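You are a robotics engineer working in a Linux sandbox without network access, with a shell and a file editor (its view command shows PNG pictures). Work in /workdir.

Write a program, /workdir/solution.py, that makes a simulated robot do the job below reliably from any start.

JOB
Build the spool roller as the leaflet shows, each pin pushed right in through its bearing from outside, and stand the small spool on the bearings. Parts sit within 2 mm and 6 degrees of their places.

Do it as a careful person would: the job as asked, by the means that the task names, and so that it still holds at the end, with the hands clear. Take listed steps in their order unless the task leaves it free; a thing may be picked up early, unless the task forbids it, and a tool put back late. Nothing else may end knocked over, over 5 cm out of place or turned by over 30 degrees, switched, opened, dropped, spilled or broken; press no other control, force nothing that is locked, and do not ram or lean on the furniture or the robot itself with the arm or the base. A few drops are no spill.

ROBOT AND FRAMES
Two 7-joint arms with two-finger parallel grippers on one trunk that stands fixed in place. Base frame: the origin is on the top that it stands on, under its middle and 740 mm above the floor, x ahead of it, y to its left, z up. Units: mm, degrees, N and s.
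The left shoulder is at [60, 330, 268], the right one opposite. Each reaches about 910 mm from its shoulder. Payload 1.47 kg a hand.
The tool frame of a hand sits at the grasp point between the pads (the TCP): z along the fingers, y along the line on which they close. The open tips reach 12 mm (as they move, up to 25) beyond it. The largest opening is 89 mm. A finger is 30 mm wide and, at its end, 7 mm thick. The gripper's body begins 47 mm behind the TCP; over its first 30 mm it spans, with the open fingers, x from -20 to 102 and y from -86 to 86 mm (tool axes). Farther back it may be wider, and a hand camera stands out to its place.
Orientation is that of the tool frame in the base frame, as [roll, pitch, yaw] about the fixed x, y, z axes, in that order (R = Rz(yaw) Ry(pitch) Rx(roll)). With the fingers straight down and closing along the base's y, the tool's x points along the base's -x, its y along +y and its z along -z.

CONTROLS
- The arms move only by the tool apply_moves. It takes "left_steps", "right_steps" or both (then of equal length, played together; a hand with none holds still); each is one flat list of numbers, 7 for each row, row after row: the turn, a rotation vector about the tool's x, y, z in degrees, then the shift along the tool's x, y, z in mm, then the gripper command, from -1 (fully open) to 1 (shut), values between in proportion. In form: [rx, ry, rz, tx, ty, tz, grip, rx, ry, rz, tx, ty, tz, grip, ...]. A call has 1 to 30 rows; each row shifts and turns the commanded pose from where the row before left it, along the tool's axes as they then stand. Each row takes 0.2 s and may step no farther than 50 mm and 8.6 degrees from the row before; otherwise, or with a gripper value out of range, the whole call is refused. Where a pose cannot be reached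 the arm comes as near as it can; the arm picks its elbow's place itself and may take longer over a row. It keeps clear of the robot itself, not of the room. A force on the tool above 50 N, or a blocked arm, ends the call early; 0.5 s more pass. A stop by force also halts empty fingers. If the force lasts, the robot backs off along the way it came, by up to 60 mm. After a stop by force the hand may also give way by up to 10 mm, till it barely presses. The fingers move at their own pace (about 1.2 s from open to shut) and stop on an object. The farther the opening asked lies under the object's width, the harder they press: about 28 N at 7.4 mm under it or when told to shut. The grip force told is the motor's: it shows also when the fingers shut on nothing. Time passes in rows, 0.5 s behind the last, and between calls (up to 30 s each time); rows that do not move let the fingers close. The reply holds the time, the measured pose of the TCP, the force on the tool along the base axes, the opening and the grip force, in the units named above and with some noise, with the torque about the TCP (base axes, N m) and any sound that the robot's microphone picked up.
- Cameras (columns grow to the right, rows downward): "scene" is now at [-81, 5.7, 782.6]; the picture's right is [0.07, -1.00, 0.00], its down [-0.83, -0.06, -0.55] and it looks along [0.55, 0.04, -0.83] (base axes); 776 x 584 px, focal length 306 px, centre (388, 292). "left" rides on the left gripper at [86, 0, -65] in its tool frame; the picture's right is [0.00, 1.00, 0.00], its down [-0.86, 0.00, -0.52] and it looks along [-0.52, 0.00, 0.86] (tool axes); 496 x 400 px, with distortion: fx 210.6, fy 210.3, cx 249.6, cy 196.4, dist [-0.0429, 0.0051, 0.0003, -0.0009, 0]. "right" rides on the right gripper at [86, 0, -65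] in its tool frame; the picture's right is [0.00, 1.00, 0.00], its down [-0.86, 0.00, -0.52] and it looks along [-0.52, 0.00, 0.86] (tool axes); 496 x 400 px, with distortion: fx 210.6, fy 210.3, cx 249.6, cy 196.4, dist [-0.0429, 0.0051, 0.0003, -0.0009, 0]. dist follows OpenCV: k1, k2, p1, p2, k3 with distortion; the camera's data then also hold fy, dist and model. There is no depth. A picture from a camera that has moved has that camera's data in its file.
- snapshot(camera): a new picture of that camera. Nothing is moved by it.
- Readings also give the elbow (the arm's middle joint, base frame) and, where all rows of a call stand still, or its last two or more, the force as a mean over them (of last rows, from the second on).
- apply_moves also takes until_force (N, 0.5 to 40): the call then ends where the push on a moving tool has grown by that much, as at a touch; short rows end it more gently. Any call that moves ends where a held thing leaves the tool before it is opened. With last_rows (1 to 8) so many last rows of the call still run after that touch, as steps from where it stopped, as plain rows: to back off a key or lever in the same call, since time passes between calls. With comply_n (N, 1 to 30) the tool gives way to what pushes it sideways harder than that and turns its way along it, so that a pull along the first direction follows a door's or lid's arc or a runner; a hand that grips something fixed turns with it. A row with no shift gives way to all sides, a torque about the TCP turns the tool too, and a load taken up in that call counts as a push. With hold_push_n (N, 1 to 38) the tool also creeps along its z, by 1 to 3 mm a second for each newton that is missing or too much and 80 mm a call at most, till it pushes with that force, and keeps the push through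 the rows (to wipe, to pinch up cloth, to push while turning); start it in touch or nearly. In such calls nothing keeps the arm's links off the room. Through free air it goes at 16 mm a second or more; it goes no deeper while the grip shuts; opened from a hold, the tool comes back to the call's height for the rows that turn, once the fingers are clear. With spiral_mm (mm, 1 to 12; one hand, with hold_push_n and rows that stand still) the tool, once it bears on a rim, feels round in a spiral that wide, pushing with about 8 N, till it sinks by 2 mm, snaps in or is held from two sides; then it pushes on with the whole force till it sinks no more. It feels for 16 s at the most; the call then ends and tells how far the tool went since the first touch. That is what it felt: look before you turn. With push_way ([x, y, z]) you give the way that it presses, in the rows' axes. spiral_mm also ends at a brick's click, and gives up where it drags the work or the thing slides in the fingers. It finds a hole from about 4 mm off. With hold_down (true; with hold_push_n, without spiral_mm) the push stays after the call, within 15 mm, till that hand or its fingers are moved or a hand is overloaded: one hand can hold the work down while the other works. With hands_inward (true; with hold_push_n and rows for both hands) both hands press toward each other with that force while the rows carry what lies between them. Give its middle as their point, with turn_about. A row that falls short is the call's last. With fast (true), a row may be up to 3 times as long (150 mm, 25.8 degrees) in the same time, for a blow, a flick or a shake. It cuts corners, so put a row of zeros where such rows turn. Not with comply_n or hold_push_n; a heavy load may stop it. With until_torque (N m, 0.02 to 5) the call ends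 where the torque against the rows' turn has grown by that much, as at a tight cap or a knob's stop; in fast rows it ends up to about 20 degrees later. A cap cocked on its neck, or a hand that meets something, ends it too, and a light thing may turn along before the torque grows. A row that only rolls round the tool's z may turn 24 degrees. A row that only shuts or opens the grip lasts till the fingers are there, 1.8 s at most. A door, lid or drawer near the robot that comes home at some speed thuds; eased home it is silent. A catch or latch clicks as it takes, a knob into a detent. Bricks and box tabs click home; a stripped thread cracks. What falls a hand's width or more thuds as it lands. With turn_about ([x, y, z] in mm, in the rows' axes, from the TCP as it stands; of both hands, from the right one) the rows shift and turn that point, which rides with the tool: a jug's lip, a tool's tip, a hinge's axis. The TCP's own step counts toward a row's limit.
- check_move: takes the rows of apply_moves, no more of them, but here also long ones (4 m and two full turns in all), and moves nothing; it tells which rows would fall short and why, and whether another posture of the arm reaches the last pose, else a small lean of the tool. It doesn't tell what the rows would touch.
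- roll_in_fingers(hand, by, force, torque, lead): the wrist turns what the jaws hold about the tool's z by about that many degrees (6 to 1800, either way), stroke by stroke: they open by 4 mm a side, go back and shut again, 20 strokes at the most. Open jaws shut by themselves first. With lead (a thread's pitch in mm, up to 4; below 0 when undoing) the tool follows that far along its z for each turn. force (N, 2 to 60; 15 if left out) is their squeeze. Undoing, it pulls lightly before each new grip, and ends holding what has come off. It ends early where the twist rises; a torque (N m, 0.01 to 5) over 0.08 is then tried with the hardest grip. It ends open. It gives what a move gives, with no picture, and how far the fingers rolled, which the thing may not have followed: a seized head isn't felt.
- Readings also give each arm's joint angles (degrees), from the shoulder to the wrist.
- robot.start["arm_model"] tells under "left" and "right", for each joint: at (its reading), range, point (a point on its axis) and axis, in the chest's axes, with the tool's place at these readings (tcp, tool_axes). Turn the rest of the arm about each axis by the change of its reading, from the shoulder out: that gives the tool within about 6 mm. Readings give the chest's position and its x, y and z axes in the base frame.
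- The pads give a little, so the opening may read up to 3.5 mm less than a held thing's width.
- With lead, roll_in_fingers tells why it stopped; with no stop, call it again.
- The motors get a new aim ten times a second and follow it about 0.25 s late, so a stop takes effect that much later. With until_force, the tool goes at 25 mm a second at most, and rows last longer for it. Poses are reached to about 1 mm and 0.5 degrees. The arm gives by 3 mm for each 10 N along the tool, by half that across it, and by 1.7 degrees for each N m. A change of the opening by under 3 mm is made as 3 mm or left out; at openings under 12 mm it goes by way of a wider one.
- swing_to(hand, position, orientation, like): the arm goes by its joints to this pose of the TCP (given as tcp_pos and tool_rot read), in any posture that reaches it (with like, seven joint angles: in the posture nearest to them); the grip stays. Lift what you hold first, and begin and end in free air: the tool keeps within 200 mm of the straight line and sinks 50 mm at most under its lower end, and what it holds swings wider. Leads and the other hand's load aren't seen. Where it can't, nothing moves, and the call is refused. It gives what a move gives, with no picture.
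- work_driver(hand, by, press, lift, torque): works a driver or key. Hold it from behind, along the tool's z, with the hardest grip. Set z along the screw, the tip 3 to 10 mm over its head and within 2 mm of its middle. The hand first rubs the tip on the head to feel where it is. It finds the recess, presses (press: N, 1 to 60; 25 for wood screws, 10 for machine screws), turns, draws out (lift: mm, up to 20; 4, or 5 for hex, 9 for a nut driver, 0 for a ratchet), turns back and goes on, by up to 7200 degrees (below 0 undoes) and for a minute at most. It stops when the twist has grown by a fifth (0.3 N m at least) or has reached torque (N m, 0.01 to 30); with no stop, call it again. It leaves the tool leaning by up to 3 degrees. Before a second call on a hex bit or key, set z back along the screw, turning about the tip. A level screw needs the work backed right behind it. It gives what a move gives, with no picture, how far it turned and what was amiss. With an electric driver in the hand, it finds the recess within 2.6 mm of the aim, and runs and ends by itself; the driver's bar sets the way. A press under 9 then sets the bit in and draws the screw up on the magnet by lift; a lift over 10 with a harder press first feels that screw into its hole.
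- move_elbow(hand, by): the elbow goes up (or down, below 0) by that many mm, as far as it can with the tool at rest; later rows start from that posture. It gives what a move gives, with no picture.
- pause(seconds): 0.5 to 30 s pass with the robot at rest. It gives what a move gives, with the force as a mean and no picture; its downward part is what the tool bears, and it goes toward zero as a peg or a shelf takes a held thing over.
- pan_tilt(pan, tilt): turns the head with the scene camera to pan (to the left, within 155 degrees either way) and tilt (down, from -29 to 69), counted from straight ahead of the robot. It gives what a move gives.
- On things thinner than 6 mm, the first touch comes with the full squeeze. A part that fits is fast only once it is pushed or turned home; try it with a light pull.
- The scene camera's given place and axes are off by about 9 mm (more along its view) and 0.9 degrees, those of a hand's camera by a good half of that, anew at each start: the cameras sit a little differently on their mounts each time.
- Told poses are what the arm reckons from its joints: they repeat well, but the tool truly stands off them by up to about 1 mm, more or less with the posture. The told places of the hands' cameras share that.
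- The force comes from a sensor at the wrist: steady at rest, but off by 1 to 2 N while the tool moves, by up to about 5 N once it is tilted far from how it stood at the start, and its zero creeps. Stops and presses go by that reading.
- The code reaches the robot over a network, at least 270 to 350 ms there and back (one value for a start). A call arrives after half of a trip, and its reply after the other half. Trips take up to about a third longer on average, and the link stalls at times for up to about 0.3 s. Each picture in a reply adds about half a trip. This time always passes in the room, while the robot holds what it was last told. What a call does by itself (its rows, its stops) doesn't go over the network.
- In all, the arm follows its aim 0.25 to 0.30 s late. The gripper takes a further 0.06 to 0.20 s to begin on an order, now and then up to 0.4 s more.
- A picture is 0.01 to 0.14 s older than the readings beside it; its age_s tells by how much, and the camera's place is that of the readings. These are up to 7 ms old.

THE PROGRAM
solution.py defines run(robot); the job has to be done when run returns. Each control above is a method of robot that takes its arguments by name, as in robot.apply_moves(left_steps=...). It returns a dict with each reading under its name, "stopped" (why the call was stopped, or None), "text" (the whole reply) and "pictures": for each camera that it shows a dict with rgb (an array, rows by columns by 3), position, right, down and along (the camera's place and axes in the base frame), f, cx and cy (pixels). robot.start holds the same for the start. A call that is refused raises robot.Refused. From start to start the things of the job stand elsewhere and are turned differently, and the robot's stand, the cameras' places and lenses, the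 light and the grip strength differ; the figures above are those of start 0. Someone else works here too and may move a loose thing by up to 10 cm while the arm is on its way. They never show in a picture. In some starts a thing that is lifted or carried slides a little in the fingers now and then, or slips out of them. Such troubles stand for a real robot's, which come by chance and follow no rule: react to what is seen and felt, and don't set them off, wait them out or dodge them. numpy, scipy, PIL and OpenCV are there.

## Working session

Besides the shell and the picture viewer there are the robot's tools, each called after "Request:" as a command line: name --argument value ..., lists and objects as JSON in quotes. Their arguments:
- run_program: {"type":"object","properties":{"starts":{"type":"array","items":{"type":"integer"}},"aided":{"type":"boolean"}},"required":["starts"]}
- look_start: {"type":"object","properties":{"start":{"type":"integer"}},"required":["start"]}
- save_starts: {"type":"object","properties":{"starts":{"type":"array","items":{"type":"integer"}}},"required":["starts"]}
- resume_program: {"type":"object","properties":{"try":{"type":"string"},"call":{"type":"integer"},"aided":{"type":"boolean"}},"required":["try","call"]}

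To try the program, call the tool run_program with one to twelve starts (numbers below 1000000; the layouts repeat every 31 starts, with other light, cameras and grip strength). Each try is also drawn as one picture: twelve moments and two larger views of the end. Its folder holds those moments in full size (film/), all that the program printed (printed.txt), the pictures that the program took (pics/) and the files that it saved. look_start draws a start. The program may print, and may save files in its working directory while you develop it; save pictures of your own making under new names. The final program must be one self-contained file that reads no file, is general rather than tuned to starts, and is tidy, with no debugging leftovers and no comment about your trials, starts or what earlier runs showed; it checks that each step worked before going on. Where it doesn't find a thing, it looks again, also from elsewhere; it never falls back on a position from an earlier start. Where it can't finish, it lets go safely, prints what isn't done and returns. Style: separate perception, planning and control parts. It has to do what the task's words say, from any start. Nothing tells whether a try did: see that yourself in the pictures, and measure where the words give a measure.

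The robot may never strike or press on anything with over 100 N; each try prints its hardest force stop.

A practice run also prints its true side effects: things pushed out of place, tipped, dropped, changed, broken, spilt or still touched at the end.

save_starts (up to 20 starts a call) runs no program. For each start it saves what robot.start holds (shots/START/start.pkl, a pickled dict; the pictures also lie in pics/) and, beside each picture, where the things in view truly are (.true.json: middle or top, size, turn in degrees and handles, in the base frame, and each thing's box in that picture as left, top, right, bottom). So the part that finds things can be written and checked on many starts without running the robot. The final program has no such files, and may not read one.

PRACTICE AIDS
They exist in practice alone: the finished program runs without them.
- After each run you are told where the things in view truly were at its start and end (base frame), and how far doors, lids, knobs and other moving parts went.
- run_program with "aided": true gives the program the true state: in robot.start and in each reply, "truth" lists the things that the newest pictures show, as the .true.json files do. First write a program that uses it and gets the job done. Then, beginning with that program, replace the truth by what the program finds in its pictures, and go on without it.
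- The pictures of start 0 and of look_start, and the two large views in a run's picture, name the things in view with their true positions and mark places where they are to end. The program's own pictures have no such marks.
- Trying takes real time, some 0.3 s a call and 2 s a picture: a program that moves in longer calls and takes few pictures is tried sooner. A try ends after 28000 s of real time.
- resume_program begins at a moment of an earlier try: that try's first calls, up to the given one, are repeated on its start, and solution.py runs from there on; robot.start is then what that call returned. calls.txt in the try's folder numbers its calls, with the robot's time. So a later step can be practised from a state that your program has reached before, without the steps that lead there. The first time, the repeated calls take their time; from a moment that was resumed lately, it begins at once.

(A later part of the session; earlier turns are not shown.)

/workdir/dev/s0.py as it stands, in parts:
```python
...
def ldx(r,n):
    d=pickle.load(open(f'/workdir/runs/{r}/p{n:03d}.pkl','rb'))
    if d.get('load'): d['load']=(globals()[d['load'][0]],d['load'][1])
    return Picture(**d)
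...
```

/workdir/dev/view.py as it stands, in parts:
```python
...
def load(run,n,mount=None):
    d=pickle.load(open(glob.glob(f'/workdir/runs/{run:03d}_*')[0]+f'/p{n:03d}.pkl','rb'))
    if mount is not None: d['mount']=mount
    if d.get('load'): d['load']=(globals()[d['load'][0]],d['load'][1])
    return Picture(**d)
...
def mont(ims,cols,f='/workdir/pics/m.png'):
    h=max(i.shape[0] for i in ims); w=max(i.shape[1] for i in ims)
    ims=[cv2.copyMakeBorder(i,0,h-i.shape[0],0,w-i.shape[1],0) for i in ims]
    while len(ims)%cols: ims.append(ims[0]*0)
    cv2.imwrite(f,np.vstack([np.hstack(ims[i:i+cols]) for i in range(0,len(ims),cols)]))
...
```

```bash
cd /workdir && cat dev/small.py dev/h5.py dev/h1.py dev/dbg.py dev/mk.sh dev/drop.py dev/s0.py dev/s1.py dev/view.py dev/v3.py dev/sub.py
```

```text
def axes_of(states):
    """The axes of small parts whose states are given as x, y, z, azimuth and elevation."""
    azimuth, elevation = np.radians(states[:, 3:].T)
    return np.c_[np.cos(elevation) * np.cos(azimuth), np.cos(elevation) * np.sin(azimuth), np.sin(elevation)]


def bearing_likeness(picture, centres, axes):
    """How much a black seal between two steel rings shows on the near face of each supposed bearing."""
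    sight = unit(picture.pose[:3, 3] - centres)
    facing, across = (sight * axes).sum(1, keepdims=True), unit(np.cross(axes, sight))
    faces = centres + axes * np.sign(facing) * BEARING_WIDTH / 2
    spokes = np.array(circle(0, 0, 1, 12)) @ np.stack([across, np.cross(axes, across)], 1)
    inner, seal, outer = (picture.sample(picture.brightness, picture.project(faces[:, None] + radius * spokes))
                          for radius in (5.0, 7.8, 10.6))
    contrast = np.clip(inner - seal, -0.3, 0.6) + np.clip(outer - seal, -0.3, 0.6)
    return contrast.mean(1) / 1.2 * np.minimum(2.5 * abs(facing[:, 0]), 1)


def pin_likeness(picture, centres, axes):
    """How well orange fills the outline of each supposed pin, and ends there."""
    sight = unit(picture.pose[:3, 3] - centres)
    facing, across = abs((sight * axes).sum(1))[:, None, None], unit(np.cross(axes, sight))[:, None]
    onward = np.cross(sight[:, None], across)
    stations = np.array([(along, side * radius) for side in (-1, 1) for along, radius in
                         ((-12, 7.7), (-7, 7.7), (-2, 7.7), (8, 3.8), (14, 3.8), (20, 3.8))])[:, :, None]
    ends = np.array([(-HEAD_LENGTH, -7.7), (-HEAD_LENGTH, -7.7), (SHAFT_LENGTH, 1), (SHAFT_LENGTH, 1)])[:, :, None]

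    def orange(gap):
        flanks = stations[:, 0] * axes[:, None] + (stations[:, 1] + gap * np.sign(stations[:, 1])) * across
        tips = ends[:, 0] * axes[:, None] + (ends[:, 1] * facing + gap * np.sign(ends[:, 1])) * onward
        points = centres[:, None] + np.concatenate([flanks, tips], 1)
        return picture.sample(picture.orangeness, picture.project(points)).mean(1)

    return orange(-1.7) - orange(1.7)


class SmallPart:
    """How a pin or a bearing is told in any attitude; axis turns the x axis onto the part's own."""

    def __init__(self, shape, likeness, marks, axis):
        self.shape, self.likeness, self.marks, self.axis = shape, likeness, marks, axis

    def search(self, pictures, middle, spread, count):
        """The likeliest pose around a state, and how like the part it looks in the pictures."""
        random, spread = np.random.default_rng(0), np.array(spread, float)
        states = middle + spread * random.uniform(-1, 1, (count, 5))
        for scale in 1, 0.7, 0.5, 0.3, 0.2, 0.1:
            scores = np.mean([self.likeness(picture, states[:, :3], axes_of(states)) for picture in pictures], 0)
            best = states[np.argsort(-scores)[:round(2 + 50 * scale)]]
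            steps = scale * np.minimum(spread, (2.5, 2.5, 3, 20, 20)) * random.normal(size=(15, len(best), 5))
            states = np.vstack([best, *np.clip(best + steps, middle - 1.5 * spread, middle + 1.5 * spread)])
        x, y, z, azimuth, elevation = best[0]
        if np.cos(np.radians(elevation)) < 0:
            azimuth, elevation = azimuth + 180, 180 - elevation
        return upright(x, y, azimuth, z) @ turn('y', -elevation) @ self.axis, float(scores.max())

    def measure(self, pictures, place, screens=()):
        """The pose of the part near a place, from pictures taken round it; or None."""
        rough, likeness = self.search(pictures, np.r_[place[:2], 20, 0, 0], (14, 14, 17, 180, 90), 20000)
        sightings = [Sighting(picture, self.shape, lambda v, start=inv(picture.pose) @ rough: start @ twist(v),
                              picture.screens() + list(screens), 0.7) for picture in pictures]
        spin = 5 * (1 - abs(self.axis[0, :3]))
        pose = rough @ twist(fit_edges(sightings, (2, 2, 2, *spin), (2, 2, 1.5)))
        LOG('stray', likeness, np.array([s.support for s in sightings]), rough, pose)
        return pose

STRAY_BEARING = SmallPart(BEARING, bearing_likeness, None, turn('z', -90))
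STRAY_PIN = SmallPart(PIN, pin_likeness, None, np.eye(4))
Picture.brightness=cached_property(lambda self: np.log(cv2.GaussianBlur(self.rgb.max(2).astype(np.float32),(0,0),0.4)+15)); Picture.brightness.__set_name__(Picture,'brightness')
Picture.orangeness=cached_property(lambda self: cv2.GaussianBlur(self.colours['orange'].astype(np.float32),(0,0),0.8)); Picture.orangeness.__set_name__(Picture,'orangeness')
__name__='x'
exec(open('/workdir/dev/h1.py').read())
def held_pin(picture, held):
    pose=picture.tool@held
    a,b=picture.project(moved(pose,[(-HEAD_LENGTH,0,0),(SHAFT_LENGTH,0,0)])); way=unit(b-a)
    steps=np.arange(-30,norm(b-a)+20,0.25)
    lines=a+steps[None,:,None]*way+np.array([-1.5,0,1.5])[:,None,None]*way[::-1]*(1,-1)
    red,green,_=np.log(picture.sample(picture.smooth,lines).mean(0).T+8)
    redness=red-green
    on=redness>0.36
    mid=np.searchsorted(steps,norm(b-a)/2)
    first=mid-np.argmin(on[mid::-1]); last=mid+np.argmin(on[mid:])
    ends=a+steps[[first,last],None]*way
    off,_=picture.find_edges(ends,np.array([way,way]),2)
    seen=steps[[first,last]]+off
    tried=[shift(z=z)@turn('y',p) for z in np.arange(-10,10,.25) for p in np.arange(-25,25,.5)]
    pts=np.vstack(PIN.corners); T=pose@np.array(tried)
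    uv=(picture.project(pts@T[:,:3,:3].swapaxes(1,2)+T[:,None,:3,3])-a)@way
    k=norm(np.c_[uv.min(1),uv.max(1)]-seen,axis=1).argmin()
    u0=(picture.project(moved(pose,pts))-a)@way
    return tried[k],seen-(u0.min(),u0.max()),off
out=[];ims=[]
for r,n in H:
    if r=='030_start9/' and n>49 and n not in(56,63,70,77): continue
    p=ldx(r,n); D,d,off=held_pin(p,p.load[1]); v=six(D)
    out.append([v[2],v[4],moved(D,[24,0,0])[2],*d,*off]); print(r,n,np.round(out[-1],2))
out=np.array(out); print(np.median(out,0),1.48*np.median(abs(out-np.median(out,0)),0))
exec(open('/workdir/dev/view.py').read())
import re
H=[]
for d in sorted(glob.glob('runs/030_*')):
    for l in open(d+'/log.txt'):
        m=re.match(r'\s+\[p(\d+)\] held pin',l)
        if m: H.append((d[5:]+'/',int(m.group(1))))
def ldd(r,n): return ld(r.rstrip('/')+'/../'+r.rstrip('/'),n) if 0 else ldx(r,n)
def ldx(r,n):
    d=pickle.load(open(f'/workdir/runs/{r}/p{n:03d}.pkl','rb'))
    if d.get('load'): d['load']=(globals()[d['load'][0]],d['load'][1])
    return Picture(**d)
if __name__=='__main__':
  ims=[]
  for r,n in H[::6][:8]:
    p=ldx(r,n);T=p.tool@p.load[1];c=p.project(moved(T,[[4,0,0]]))[0]
    box=[c[0]-20,c[1]-34,c[0]+20,c[1]+34]
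    ims+=[draw(p,[],8,box,0.7),draw(p,[(PIN,T)],8,box,0.7)]
    print(r,n,six(p.load[1]))
  mont(ims[:12],6)
import pickle as _pk,sys,linecache
np.set_printoptions(precision=2,suppress=True,linewidth=170)
_n=[0]
import builtins as _b
_logf=open('log.txt','w')
def print(*a):
    _b.print(*a,file=_logf,flush=True)
    if a and isinstance(a[0],str) and (a[0].startswith(('Setback','Not done','   stop','   heard'))): _b.print(f'[call {_c[0]}]',*[str(x)[:130] for x in a])
def _wrap_look():
    old=Picture.__init__
    def init(self,data,tool=None,opening=None,mount=None,load=None):
        old(self,data,tool,opening,mount,load)
        _n[0]+=1; self.n=_n[0]
        if mount is CAMERA_MOUNT and sys._getframe(1).f_lineno and 'camera_mount' in linecache.getline(sys._getframe(1).f_code.co_filename,sys._getframe(1).f_lineno): _n[0]-=1; return
        if SAVE: _pk.dump(dict(data=data,tool=tool,opening=opening,mount=mount,load=None if load is None else ([k for k in ('PIN','SPOOL','BEARING') if globals()[k] is load[0]][0],load[1])),open(f'p{_n[0]:03d}.pkl','wb'))
    Picture.__init__=init
SAVE=True
_wrap_look()
def six(T): return np.r_[T[:3,3],rotation_vector(T)].round(2)
def truths(reply):
    T={}
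    for t in reply.get('truth',[]): T.setdefault(t['name'],[]).append(t)
    return T

def LOG(*a):
    def f(x):
        if isinstance(x,np.ndarray): return str(six(x) if x.shape==(4,4) else x.round(2))
        if isinstance(x,(float,np.floating)): return f'{x:.2f}'
        if isinstance(x,Kind): return [k for k,v in globals().items() if v is x and k.endswith('KIND')][0]
        return str(x)
    print(f'   [p{_n[0]}]',*map(f,a))

def _trace():
    for name in ('inspect','move_base','fetch_bearing','fit_bearing','fetch_pin','fit_pin','press_again','fetch_spool','stand_spool','survey','recover'):
        def make(name,old):
            def f(self,*a,**k):
                print('==',name,[x for x in a if isinstance(x,(tuple,list))],'t',self.link.reply['time_s'],'call',_c[0]);return old(self,*a,**k)
            return f
        if hasattr(Job,name): setattr(Job,name,make(name,getattr(Job,name)))
    oc,os_=Link.call,Link.snapshot
    def call(self,*a,**k):
        _c[0]+=1;r=oc(self,*a,**k)
        if r and 'on the row' not in r: print('   stop',_c[0],r)
        for l in self.reply['text'].split('\n'):
            if 'sound' in l.lower() or 'heard' in l: print('   heard',_c[0],l[:150])
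        return r
    def snap(self,c):
        r=os_(self,c);_c[0]+=1;return r
    Link.call,Link.snapshot=call,snap
_c=[0]
_trace()
cd /workdir; cat src/[a-z]_*.py dev/dbg.py $1 > solution.py; python -c "import ast;ast.parse(open(\"solution.py\").read())"

import json
def run(robot):
    j=Job(robot); b=j.bench
    b.survey(Picture(robot.start['pictures']['scene']),['leaflet'])
    j.survey(list(b.KINDS)); j.inspect()
    rng=np.random.default_rng(int(abs(b.base[0,3]*1000))%9973)
    def drop(arm,src):
        for _ in range(20):
            s=rng.uniform(0.05,1.1); dst=moved(b.base,[rng.choice([-40,40]),rng.choice([-21,21]),0])
            xy=src[:2]+(dst-src)[:2]*s
            goal=shift(*xy,rng.uniform(100,130))@turn('z',rng.uniform(-40,40))@frame(rotation=arm.aim[:3,:3])
            try: j.pilot.go(arm,[[goal]],arm.opening); break
            except Setback: pass
        arm.set_opening(arm.opening+10); arm.load=None
        _b.print('dropped at',xy.round())
    for k in range(4):
        try: arm=j.fetch_bearing()
        except Setback as e: _b.print(e); j.recover(); continue
        drop(arm,arm.taken_at[:3,3])
    for k in range(3):
        try:
            pins=loose_pins(j.view_tray(),b)
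            pins=[p for p in pins if abs((inv(b.tray)@p)[1,3]+40)<14]
            side,pin=j.planner.pick_pin(pins,['right']); arm=j.pilot.alone(j.arms[side]); j.fetch_pin(arm,pin)
        except Setback as e: _b.print(e); j.recover(); continue
        drop(arm,arm.taken_at[:3,3])
    _b.print('READY at call',_c[0])
    for a in j.arms.values(): j.pilot.park(a)
    r=robot.snapshot(camera='scene'); T=[t for t in r['truth'] if t['name'] in('skate bearing','axle pin')]
    _pk.dump(dict(truth=r['truth'],bench={k:v for k,v in vars(b).items()},scene=r['pictures']['scene']),open('state.pkl','wb'))
    arm=j.pilot.alone(j.arms['right']); shots=[]
    def shot(tag):
        arm.look(); shots.append((_n[0],tag))
    j.view_tray(); shots.append((_n[0],'tray')); j.inspect(); shots.append((_n[0],'base'))
    arm.set_opening(30)
    for k,t in enumerate(T):
        _b.print(t['name'],t['centre'],t['yaw'],t['tilt'])
        c=np.array(t['centre'])
        if c[2]<-5 or (t['name']=='axle pin' and t['tilt']==90 and c[2]==11 and k%2): continue
        for yaw in (0,60):
            try:
                j.pilot.go(arm,[[view_pose(c,yaw+y,85)] for y in (0,-120,120)],30); shot(k)
            except Setback as e: _b.print(e)
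    _pk.dump(shots,open('shots.pkl','wb'))
exec(open('/workdir/dev/view.py').read())
def ldx(r,n):
    d=pickle.load(open(f'/workdir/runs/{r}/p{n:03d}.pkl','rb'))
    if d.get('load'): d['load']=(globals()[d['load'][0]],d['load'][1])
    return Picture(**d)
def cases(name,prefix='03[3-4]'):
    for r in sorted(glob.glob(f'/workdir/runs/{prefix}_*/shots.pkl')):
        r=r.split('/')[-2]; d=pickle.load(open(f'/workdir/runs/{r}/state.pkl','rb')); sh=pickle.load(open(f'/workdir/runs/{r}/shots.pkl','rb'))
        b=Bench(); vars(b).update(d['bench'])
        T=[t for t in d['truth'] if t['name'] in('skate bearing','axle pin')]
        for k,t in enumerate(T):
            ps=[ldx(r,n) for n,tag in sh if tag==k]
            if ps and name in t['name']: yield r,b,t,ps
def crop(p,c,items=(),h=30,sc=4):
    u=p.project(np.array([c],float))[0]
    return draw(p,items,sc,[max(u[0]-h,0),max(u[1]-h,0),u[0]+h,u[1]+h])
if __name__=='__main__' and len(sys.argv)>1 and sys.argv[0].endswith('s0.py'):
    ims=[]
    for r,b,t,ps in cases(sys.argv[1]):
        print(r,t['centre'],t['yaw'],t['tilt']); ims+=[crop(p,t['centre']) for p in ps]
    mont(ims,8)
exec(open('/workdir/dev/s0.py').read()); exec(open('/workdir/dev/small.py').read())
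import time
rng=np.random.default_rng(1); ims=[]
for name,part in (('bearing',STRAY_BEARING),('pin',STRAY_PIN)):
  for r,b,t,ps in cases(name):
    c=np.array(t['centre']); t0=time.time()
    T=part.measure(ps,c+rng.uniform(-7,7,3),[(BASE,b.base)])
    ax=(T@inv(part.axis))[:3,0]; cen=moved(T,[5,0,0]) if name=='pin' else T[:3,3]
    print(r[4:],name,c,t['yaw'],t['tilt'],'| err',(cen-c).round(1),'az %.0f el %.0f'%(np.degrees(np.arctan2(ax[1],ax[0])),np.degrees(np.arcsin(ax[2]))),'like %.2f'%LAST[1],LAST[2],(LAST[4]-LAST[3])[:3,3],'%.1fs'%(time.time()-t0))
    ims+=[crop(p,c,[(part.shape,T)],sc=3) for p in ps]
mont(ims,10)
import glob,sys,pickle
for _f in sorted(glob.glob('/workdir/src/[a-z]_*.py')): exec(open(_f).read())
def LOG(*a): LAST[:]=a
LAST=[]
np.set_printoptions(precision=2,suppress=True,linewidth=170)
def six(T): return np.r_[T[:3,3],rotation_vector(T)].round(2)
def load(run,n,mount=None):
    d=pickle.load(open(glob.glob(f'/workdir/runs/{run:03d}_*')[0]+f'/p{n:03d}.pkl','rb'))
    if mount is not None: d['mount']=mount
    if d.get('load'): d['load']=(globals()[d['load'][0]],d['load'][1])
    return Picture(**d)
def draw(p,items=(),sc=3,box=None,gamma=1):
    im=(255*(p.rgb[...,::-1]/255.)**gamma).astype(np.uint8)
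    im=cv2.resize(im,None,fx=sc,fy=sc,interpolation=cv2.INTER_CUBIC);al=[]
    for k,(shape,T) in enumerate(items):
        P,_=shape.edge_points((inv(T)@p.pose)[:3,3],1.0);uv=p.project(moved(T,P));al.append(uv)
        for q in (uv+.5)*sc-.5: cv2.circle(im,tuple(int(x) for x in q*16),11,[(0,0,255),(255,0,255),(255,0,0),(0,255,0)][k%4],-1,cv2.LINE_AA,4)
    if box is None and al:
        uv=np.vstack(al);box=[*np.maximum(uv.min(0)-8,0),*(uv.max(0)+8)]
    if box is None: return im
    x0,y0,x1,y1=[int(b*sc) for b in box]
    return im[y0:y1,x0:x1]
def mont(ims,cols,f='/workdir/pics/m.png'):
    h=max(i.shape[0] for i in ims); w=max(i.shape[1] for i in ims)
    ims=[cv2.copyMakeBorder(i,0,h-i.shape[0],0,w-i.shape[1],0) for i in ims]
    while len(ims)%cols: ims.append(ims[0]*0)
    cv2.imwrite(f,np.vstack([np.hstack(ims[i:i+cols]) for i in range(0,len(ims),cols)]))
def ld(run,n):
    if glob.glob(f'/workdir/runs/{run}'): run=glob.escape(run)+'/.'
    d=pickle.load(open(glob.glob(f'/workdir/runs/{run}*')[0]+f'/p{n:03d}.pkl','rb'))
    if d.get('load'): d['load']=(globals()[d['load'][0]],d['load'][1])
    return Picture(**d)
exec(open('/workdir/dev/view.py').read())
ims=[]
for a in sys.argv[2:]:
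    r,n=a.split(':')[:2]; d=pickle.load(open(f'/workdir/runs/{r}/p{int(n):03d}.pkl','rb'))
    im=d['data']['rgb'][...,::-1]
    if a.count(':')>1:
        x0,y0,x1,y1=map(int,a.split(':')[2].split(','));im=im[y0:y1,x0:x1]
    s=760/im.shape[1]*2/int(sys.argv[1])
    ims.append(cv2.resize(im,None,fx=s,fy=s,interpolation=cv2.INTER_CUBIC))
mont(ims,int(sys.argv[1]))
def sub(p,*pairs):
    p='/workdir/src/'+p;s=open(p).read()
    for a,b in zip(pairs[::2],pairs[1::2]):
        assert s.count(a)==1,(p,a,s.count(a))
        s=s.replace(a,b)
    open(p,'w').write(s)
```

```bash
cd /workdir && ls runs | tail -40; ls runs/033_start5 | head -60; cat runs/033_start5/printed.txt | tail -30
```

```text
014_start21
015_start21
016_start21
017_start21
018_start21
019_start21
020_start21
021_start21
022_start21
023_start21
024_start21
025_start1
026_start21
027_start21
028_start0
028_start1
028_start2
028_start3
029_start1
030_start1
030_start10
030_start12
030_start13
030_start14
030_start2
030_start4
030_start5
030_start6
030_start7
030_start8
030_start9
031_start10
032_start22
032_start5
033_start0
033_start17
033_start23
033_start26
033_start29
033_start5
calls.txt
film
film.png
log.txt
p001.pkl
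p002.pkl
p003.pkl
p004.pkl
p005.pkl
p006.pkl
p007.pkl
p008.pkl
p009.pkl
p010.pkl
p011.pkl
p012.pkl
p013.pkl
p014.pkl
p015.pkl
p016.pkl
p017.pkl
p018.pkl
p019.pkl
p020.pkl
p021.pkl
p022.pkl
p023.pkl
p024.pkl
p025.pkl
p026.pkl
p027.pkl
p028.pkl
p029.pkl
p030.pkl
p031.pkl
p032.pkl
pics
printed.txt
shots.pkl
solution.py
state.pkl
dropped at [ 496. -104.]
dropped at [ 411. -258.]
dropped at [ 429. -206.]
dropped at [457.  -0.]
[call 96]    heard 96 heard: thud
dropped at [ 501. -190.]
dropped at [ 495. -153.]
dropped at [ 448. -106.]
READY at call 128
skate bearing [457.0, -1.0, 20.0] 98.0 90
axle pin [476.0, -71.0, 23.0] -29.0 90
skate bearing [416.0, -213.0, 8.0] 115.0 0
axle pin [493.0, -350.0, 11.0] 90.0 90
skate bearing [409.0, -260.0, 15.0] 81.0 90
axle pin [424.0, -273.0, 11.0] -35.0 90
skate bearing [485.0, -71.0, 13.0] -78.0 180
axle pin [586.0, -165.0, 7.0] 30.0 90
```

```bash
cd /workdir && for s in 5 17 0 23 26 29; do echo "== $s"; cat runs/033_start$s/printed.txt | grep -v '^dropped'; done; python dev/s1.py
```

```text
== 5
[call 96]    heard 96 heard: thud
READY at call 128
skate bearing [457.0, -1.0, 20.0] 98.0 90
axle pin [476.0, -71.0, 23.0] -29.0 90
skate bearing [416.0, -213.0, 8.0] 115.0 0
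axle pin [493.0, -350.0, 11.0] 90.0 90
skate bearing [409.0, -260.0, 15.0] 81.0 90
axle pin [424.0, -273.0, 11.0] -35.0 90
skate bearing [485.0, -71.0, 13.0] -78.0 180
axle pin [586.0, -165.0, 7.0] 30.0 90
== 17
[call 55]    heard 55 heard: thud
[call 66]    stop 66 stopped in row 4 (right hand): the held thing left the tool; the commanded pose is now the measured one
the right hand did not get there: stopped in row 4 (right hand): the held thing left the tool; the commanded pose is now the measured one
the pin is not where it was
the fingers met something on their way to the pin
READY at call 104
skate bearing [421.0, -385.0, 21.0] 97.0 90
axle pin [508.0, -162.0, 13.0] 131.0 95
skate bearing [460.0, -102.0, 11.0] 132.0 90
axle pin [508.0, -317.0, 11.0] 98.0 90
skate bearing [432.0, -228.0, 15.0] 116.0 90
axle pin [478.0, -290.0, 10.0] 104.0 81
skate bearing [469.0, -26.0, 20.0] 82.0 90
axle pin [483.0, -207.0, 11.0] 98.0 90
== 0
READY at call 124
== 23
READY at call 122
skate bearing [304.0, -24.0, 11.0] 171.0 90
axle pin [534.0, -420.0, 10.0] 51.0 81
skate bearing [413.0, -330.0, 15.0] 86.0 90
axle pin [517.0, -30.0, 16.0] 167.0 90
skate bearing [474.0, -206.0, 8.0] -132.0 180
axle pin [454.0, -278.0, 11.0] -131.0 90
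skate bearing [432.0, -215.0, 8.0] 113.0 180
axle pin [479.0, -234.0, 11.0] 95.0 90
== 26
[call 124]    heard 124 heard: thud
READY at call 124
== 29
[call 22]    stop 22 stopped (right hand): the held thing left the tool; the commanded pose is now the measured one
[call 22]    heard 22 heard: thud
[call 92]    heard 92 heard: thud
the pin is not where it was
READY at call 117
skate bearing [432.0, -65.0, 4.0] -175.0 0
axle pin [213.0, -213.0, 11.0] 38.0 90
skate bearing [325.0, 12.0, 4.0] 27.0 0
axle pin [231.0, -87.0, 10.0] 39.0 81
skate bearing [348.0, 99.0, 4.0] -102.0 0
axle pin [343.0, 17.0, 10.0] -149.0 95
skate bearing [334.0, -10.0, 9.0] -57.0 35
axle pin [544.0, -12.0, 7.0] -137.0 90
start17 bearing [ 421. -385.   21.] 97.0 90 | err [3.7 3.2 0.6] az -141 el 29 like 0.39 [0.26 0.34] [ 0.16 -0.11  0.64] 0.1s
start17 bearing [ 460. -102.   11.] 132.0 90 | err [-0.4  0.1  2.7] az -138 el 3 like 0.54 [0.71 0.72] [-0.15 -0.68 -1.8 ] 0.1s
start17 bearing [ 432. -228.   15.] 116.0 90 | err [-0.7  0.1 -0.2] az -155 el 2 like 0.79 [0.82 0.8 ] [-0.11  0.15 -0.35] 0.1s
start17 bearing [469. -26.  20.] 82.0 90 | err [ 8.3 -3.9 19.6] az -9 el 48 like 0.35 [0.37 0.36] [-0.68 -0.06 -1.47] 0.1s
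start23 bearing [304. -24.  11.] 171.0 90 | err [-6.7  9.2 15.6] az -91 el 41 like 0.27 [0.41 0.36] [-1.03  0.06  0.17] 0.1s
start23 bearing [ 413. -330.   15.] 86.0 90 | err [ -1.6   1.2 -11.5] az -5 el 43 like 0.52 [0.38 0.63] [-0.06 -0.11  0.04] 0.1s
start23 bearing [ 474. -206.    8.] -132.0 180 | err [-0.1 -0.1 -0. ] az 60 el 89 like 0.99 [0.92 0.74] [ 0.08 -0.17  0.32] 0.1s
start23 bearing [ 432. -215.    8.] 113.0 180 | err [-0.3  0.5  0.2] az 158 el -88 like 0.99 [0.83 0.64] [-0.09  0.44 -0.06] 0.1s
start29 bearing [432. -65.   4.] -175.0 0 | err [ 0.  -0.1  0.7] az -105 el 86 like 0.99 [0.73 0.82] [ 0.   -0.47  0.01] 0.1s
start29 bearing [325.  12.   4.] 27.0 0 | err [0.2 0.5 0.6] az 51 el -83 like 0.99 [0.8  0.78] [-0.07 -0.59 -0.96] 0.1s
start29 bearing [348.  99.   4.] -102.0 0 | err [ 0.2  0.2 -0.3] az -110 el 88 like 1.00 [0.67 0.85] [ 0.27 -0.09 -0.32] 0.1s
start29 bearing [334. -10.   9.] -57.0 35 | err [-0.1 -0.5  0.7] az 39 el 54 like 1.00 [0.88 0.91] [-0.45  0.07 -0.11] 0.1s
start5 bearing [457.  -1.  20.] 98.0 90 | err [ -7.7  -0.6 -24.6] az 165 el 72 like 0.38 [0.49 0.42] [-0.36  1.14  0.87] 0.1s
start5 bearing [ 416. -213.    8.] 115.0 0 | err [-0.4  0.1  1. ] az 75 el 87 like 0.93 [0.62 0.64] [ 0.6  -0.02  0.69] 0.1s
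start5 bearing [ 409. -260.   15.] 81.0 90 | err [-11.7  15.3  -5.3] az 36 el -44 like 0.42 [0.38 0.47] [ 0.57  0.3  -2.43] 0.1s
start5 bearing [485. -71.  13.] -78.0 180 | err [ 0.3 -2.1 -1.3] az -55 el -61 like 0.40 [0.42 0.49] [0.85 1.02 0.77] 0.1s
start17 pin [ 508. -162.   13.] 131.0 95 | err [-0.1  0.7  0.7] az 129 el 7 like 0.95 [0.91 0.86] [-0.3  -0.98 -1.81] 0.2s
start17 pin [ 478. -290.   10.] 104.0 81 | err [-0.5 -0.3  1.4] az -165 el -7 like 0.97 [0.82 0.81] [1.02 0.39 0.34] 0.2s
start23 pin [ 534. -420.   10.] 51.0 81 | err [-0.2 -0.2  1.1] az -38 el -7 like 0.97 [0.83 0.9 ] [ 0.04 -0.25 -0.76] 0.2s
start23 pin [517. -30.  16.] 167.0 90 | err [-0.4 -0.   2.1] az 77 el 1 like 0.96 [0.89 0.85] [-0.17 -0.19 -0.32] 0.2s
start29 pin [231. -87.  10.] 39.0 81 | err [-0.6 -0.2  0.5] az -51 el -6 like 0.92 [0.67 0.68] [-0.07 -0.33 -1.63] 0.1s
start29 pin [343.  17.  10.] -149.0 95 | err [1.8 0.5 4.6] az -65 el -15 like 0.92 [0.57 0.55] [-0.03 -0.15 -1.76] 0.1s
start29 pin [544. -12.   7.] -137.0 90 | err [ 0.1 -0.3  0.4] az 132 el 0 like 0.91 [0.86 0.84] [-1.11 -1.17 -4.6 ] 0.2s
start5 pin [476. -71.  23.] -29.0 90 | err [-0.1 -1.1  1.9] az -119 el -2 like 0.95 [0.6  0.69] [1.07 1.61 1.69] 0.1s
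start5 pin [ 586. -165.    7.] 30.0 90 | err [-0.1 -0.3  2.6] az 119 el 1 like 0.86 [0.85 0.83] [ 0.66 -0.12  2.24] 0.2s
```

View /workdir/runs/033_start5/film.png

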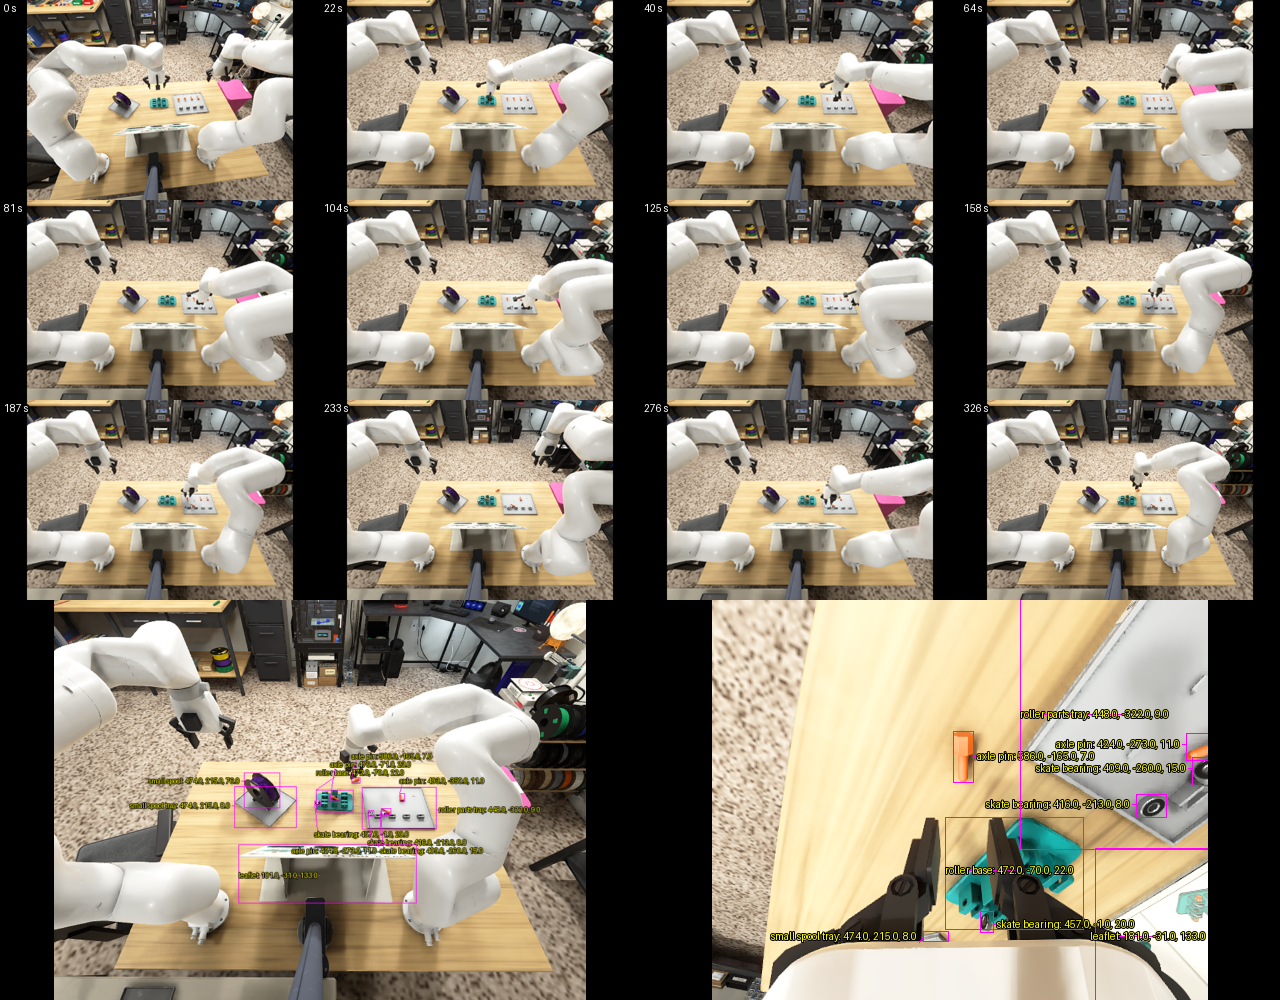

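```bash
cd /workdir && grep -n -B4 -A1 "left the tool" runs/030_start4/log.txt runs/030_start9/log.txt runs/033_start29/log.txt | grep -v Setback | cut -c1-200; sed -n '66,72p;83,89p' runs/030_start4/calls.txt | cut -c1-160; grep -n -A12 "def \|^class" /dev/null; cat runs/030_start4/printed.txt | tail; ls runs/030_start4
```

```text
runs/030_start4/log.txt-56-   [p11] pocket 0.28
runs/030_start4/log.txt-57-   [p11] route right [ 395.16 -191.32   97.5   123.89  130.59    0.  ] [ 22.51  -7.45  -0.   149.27  -0.    38.18 -70.52] [ 0 40]
runs/030_start4/log.txt-58-   [p12] bearing 0.80 [ 0.17 -0.33  0.    0.    0.   -0.48]
runs/030_start4/log.txt-59-   [p12] route right [ 453.71   49.15  102.1  -179.99    0.05    0.13] [ 43.95  22.98  -0.04 108.45   0.1   48.63  43.87] [40 40]
runs/030_start4/log.txt:60:   stop 70 stopped (right hand): the held thing left the tool; the commanded pose is now the measured one
runs/030_start4/log.txt-61-   heard 70 heard: thud
runs/030_start4/log.txt-63-== recover [] t 123.5 call 70
--
runs/030_start4/log.txt-78-   [p14] pocket 0.28
runs/030_start4/log.txt-79-   [p14] route right [ 398.27 -247.29   97.5   123.77  130.69    0.  ] [ 13.77 -10.19   0.   152.08  -0.    38.11 -79.35] [ 0 40]
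runs/030_start4/log.txt-80-   [p15] bearing 0.79 [ 0.13  0.12  0.    0.    0.   -0.77]
runs/030_start4/log.txt-81-   [p15] route right [453.73  49.48 102.2  179.98  -0.15  -0.13] [ 43.97  23.02  -0.03 108.37   0.08  48.69  43.98] [40 40]
runs/030_start4/log.txt:82:   stop 87 stopped (right hand): the held thing left the tool; the commanded pose is now the measured one
runs/030_start4/log.txt-83-   heard 87 heard: thud
runs/030_start4/log.txt-85-== recover [] t 152.5 call 87
--
runs/030_start9/log.txt-207-   [p39] pin 0.86 [ 244.08 -188.16   11.5     0.      0.    -51.69]
runs/030_start9/log.txt-208-   [p39] pin fit 0.92 [ 200.26 -222.89   11.5     0.      0.    -51.65]
runs/030_start9/log.txt-209-== fit_pin [(-1, 1)] t 459.6 call 266
runs/030_start9/log.txt-210-   [p39] route left [ 428.42   97.     96.29 -125.85 -128.28    0.1 ] [ 32.25   5.58   0.03 134.15  -0.01  40.58 123.38] [40 40]
runs/030_start9/log.txt:211:   stop 268 stopped (left hand): the held thing left the tool; the commanded pose is now the measured one
runs/030_start9/log.txt-212-   heard 268 heard: thud
runs/030_start9/log.txt-214-== recover [] t 464.7 call 268
--
runs/033_start29/log.txt-23-   [p4] pocket 0.34
runs/033_start29/log.txt-24-   [p4] route right [287.06 -34.19  97.5  170.13  58.79   0.  ] [ 52.32  -5.65   0.13 147.3    0.03  38.34  14.31] [ 0 40]
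runs/033_start29/log.txt-25-   [p5] bearing 0.74 [ 0.27  0.13  0.    0.    0.   -0.8 ]
runs/033_start29/log.txt-26-   [p5] route right [353.28  29.07 102.99 179.37  13.84   0.01] [ 50.81   9.15  -0.05 128.15  -0.09  42.76  42.  ] [40 40]
runs/033_start29/log.txt:27:   stop 22 stopped (right hand): the held thing left the tool; the commanded pose is now the measured one
runs/033_start29/log.txt-28-   heard 22 heard: thud
66 116.5 s apply_moves
67 118.2 s apply_moves
68 120.1 s apply_moves
69 121.5 s apply_moves
70 123.5 s swing_to
71 126.3 s swing_to
72 127.7 s pause
83 144.5 s apply_moves
84 146.0 s apply_moves
85 148.0 s apply_moves
86 149.3 s apply_moves
87 152.5 s swing_to
88 154.0 s swing_to
89 155.5 s pause
[call 70] Setback: the right arm did not swing through: stopped (right hand): the held thing left the tool; the commanded pose is now the me
[call 87]    stop 87 stopped (right hand): the held thing left the tool; the commanded pose is now the measured one
[call 87]    heard 87 heard: thud
[call 87] Setback: the right arm did not swing through: stopped (right hand): the held thing left the tool; the commanded pose is now the me
[call 121] Setback: no bearing is found.
[call 127] Setback: no bearing is found.
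[call 133] Setback: no bearing is found.
[call 139] Setback: no bearing is found.
[call 145] Setback: no bearing is found.
[call 145] Not done: too much went wrong.
calls.txt
film
film.png
log.txt
p001.pkl
p002.pkl
p003.pkl
p004.pkl
p005.pkl
p006.pkl
p007.pkl
p008.pkl
p009.pkl
p010.pkl
p011.pkl
p012.pkl
p013.pkl
p014.pkl
p015.pkl
p016.pkl
p017.pkl
p018.pkl
p019.pkl
p020.pkl
p021.pkl
p022.pkl
p023.pkl
p024.pkl
p025.pkl
p026.pkl
p027.pkl
p028.pkl
p029.pkl
p030.pkl
pics
printed.txt
solution.py
```

```bash
cd /workdir && cat > dev/w1.py <<'E'
exec(open('/workdir/dev/s0.py').read())
ims=[]
for r in ('033_start5','033_start17','033_start23','033_start29'):
    sh=pickle.load(open(f'/workdir/runs/{r}/shots.pkl','rb'))
    for n,tag in sh[:2]: ims.append(cv2.resize(ldx(r,n).rgb[...,::-1],None,fx=1,fy=1))
mont(ims,4)
E
python dev/w1.py
```

```text
(no output)
```

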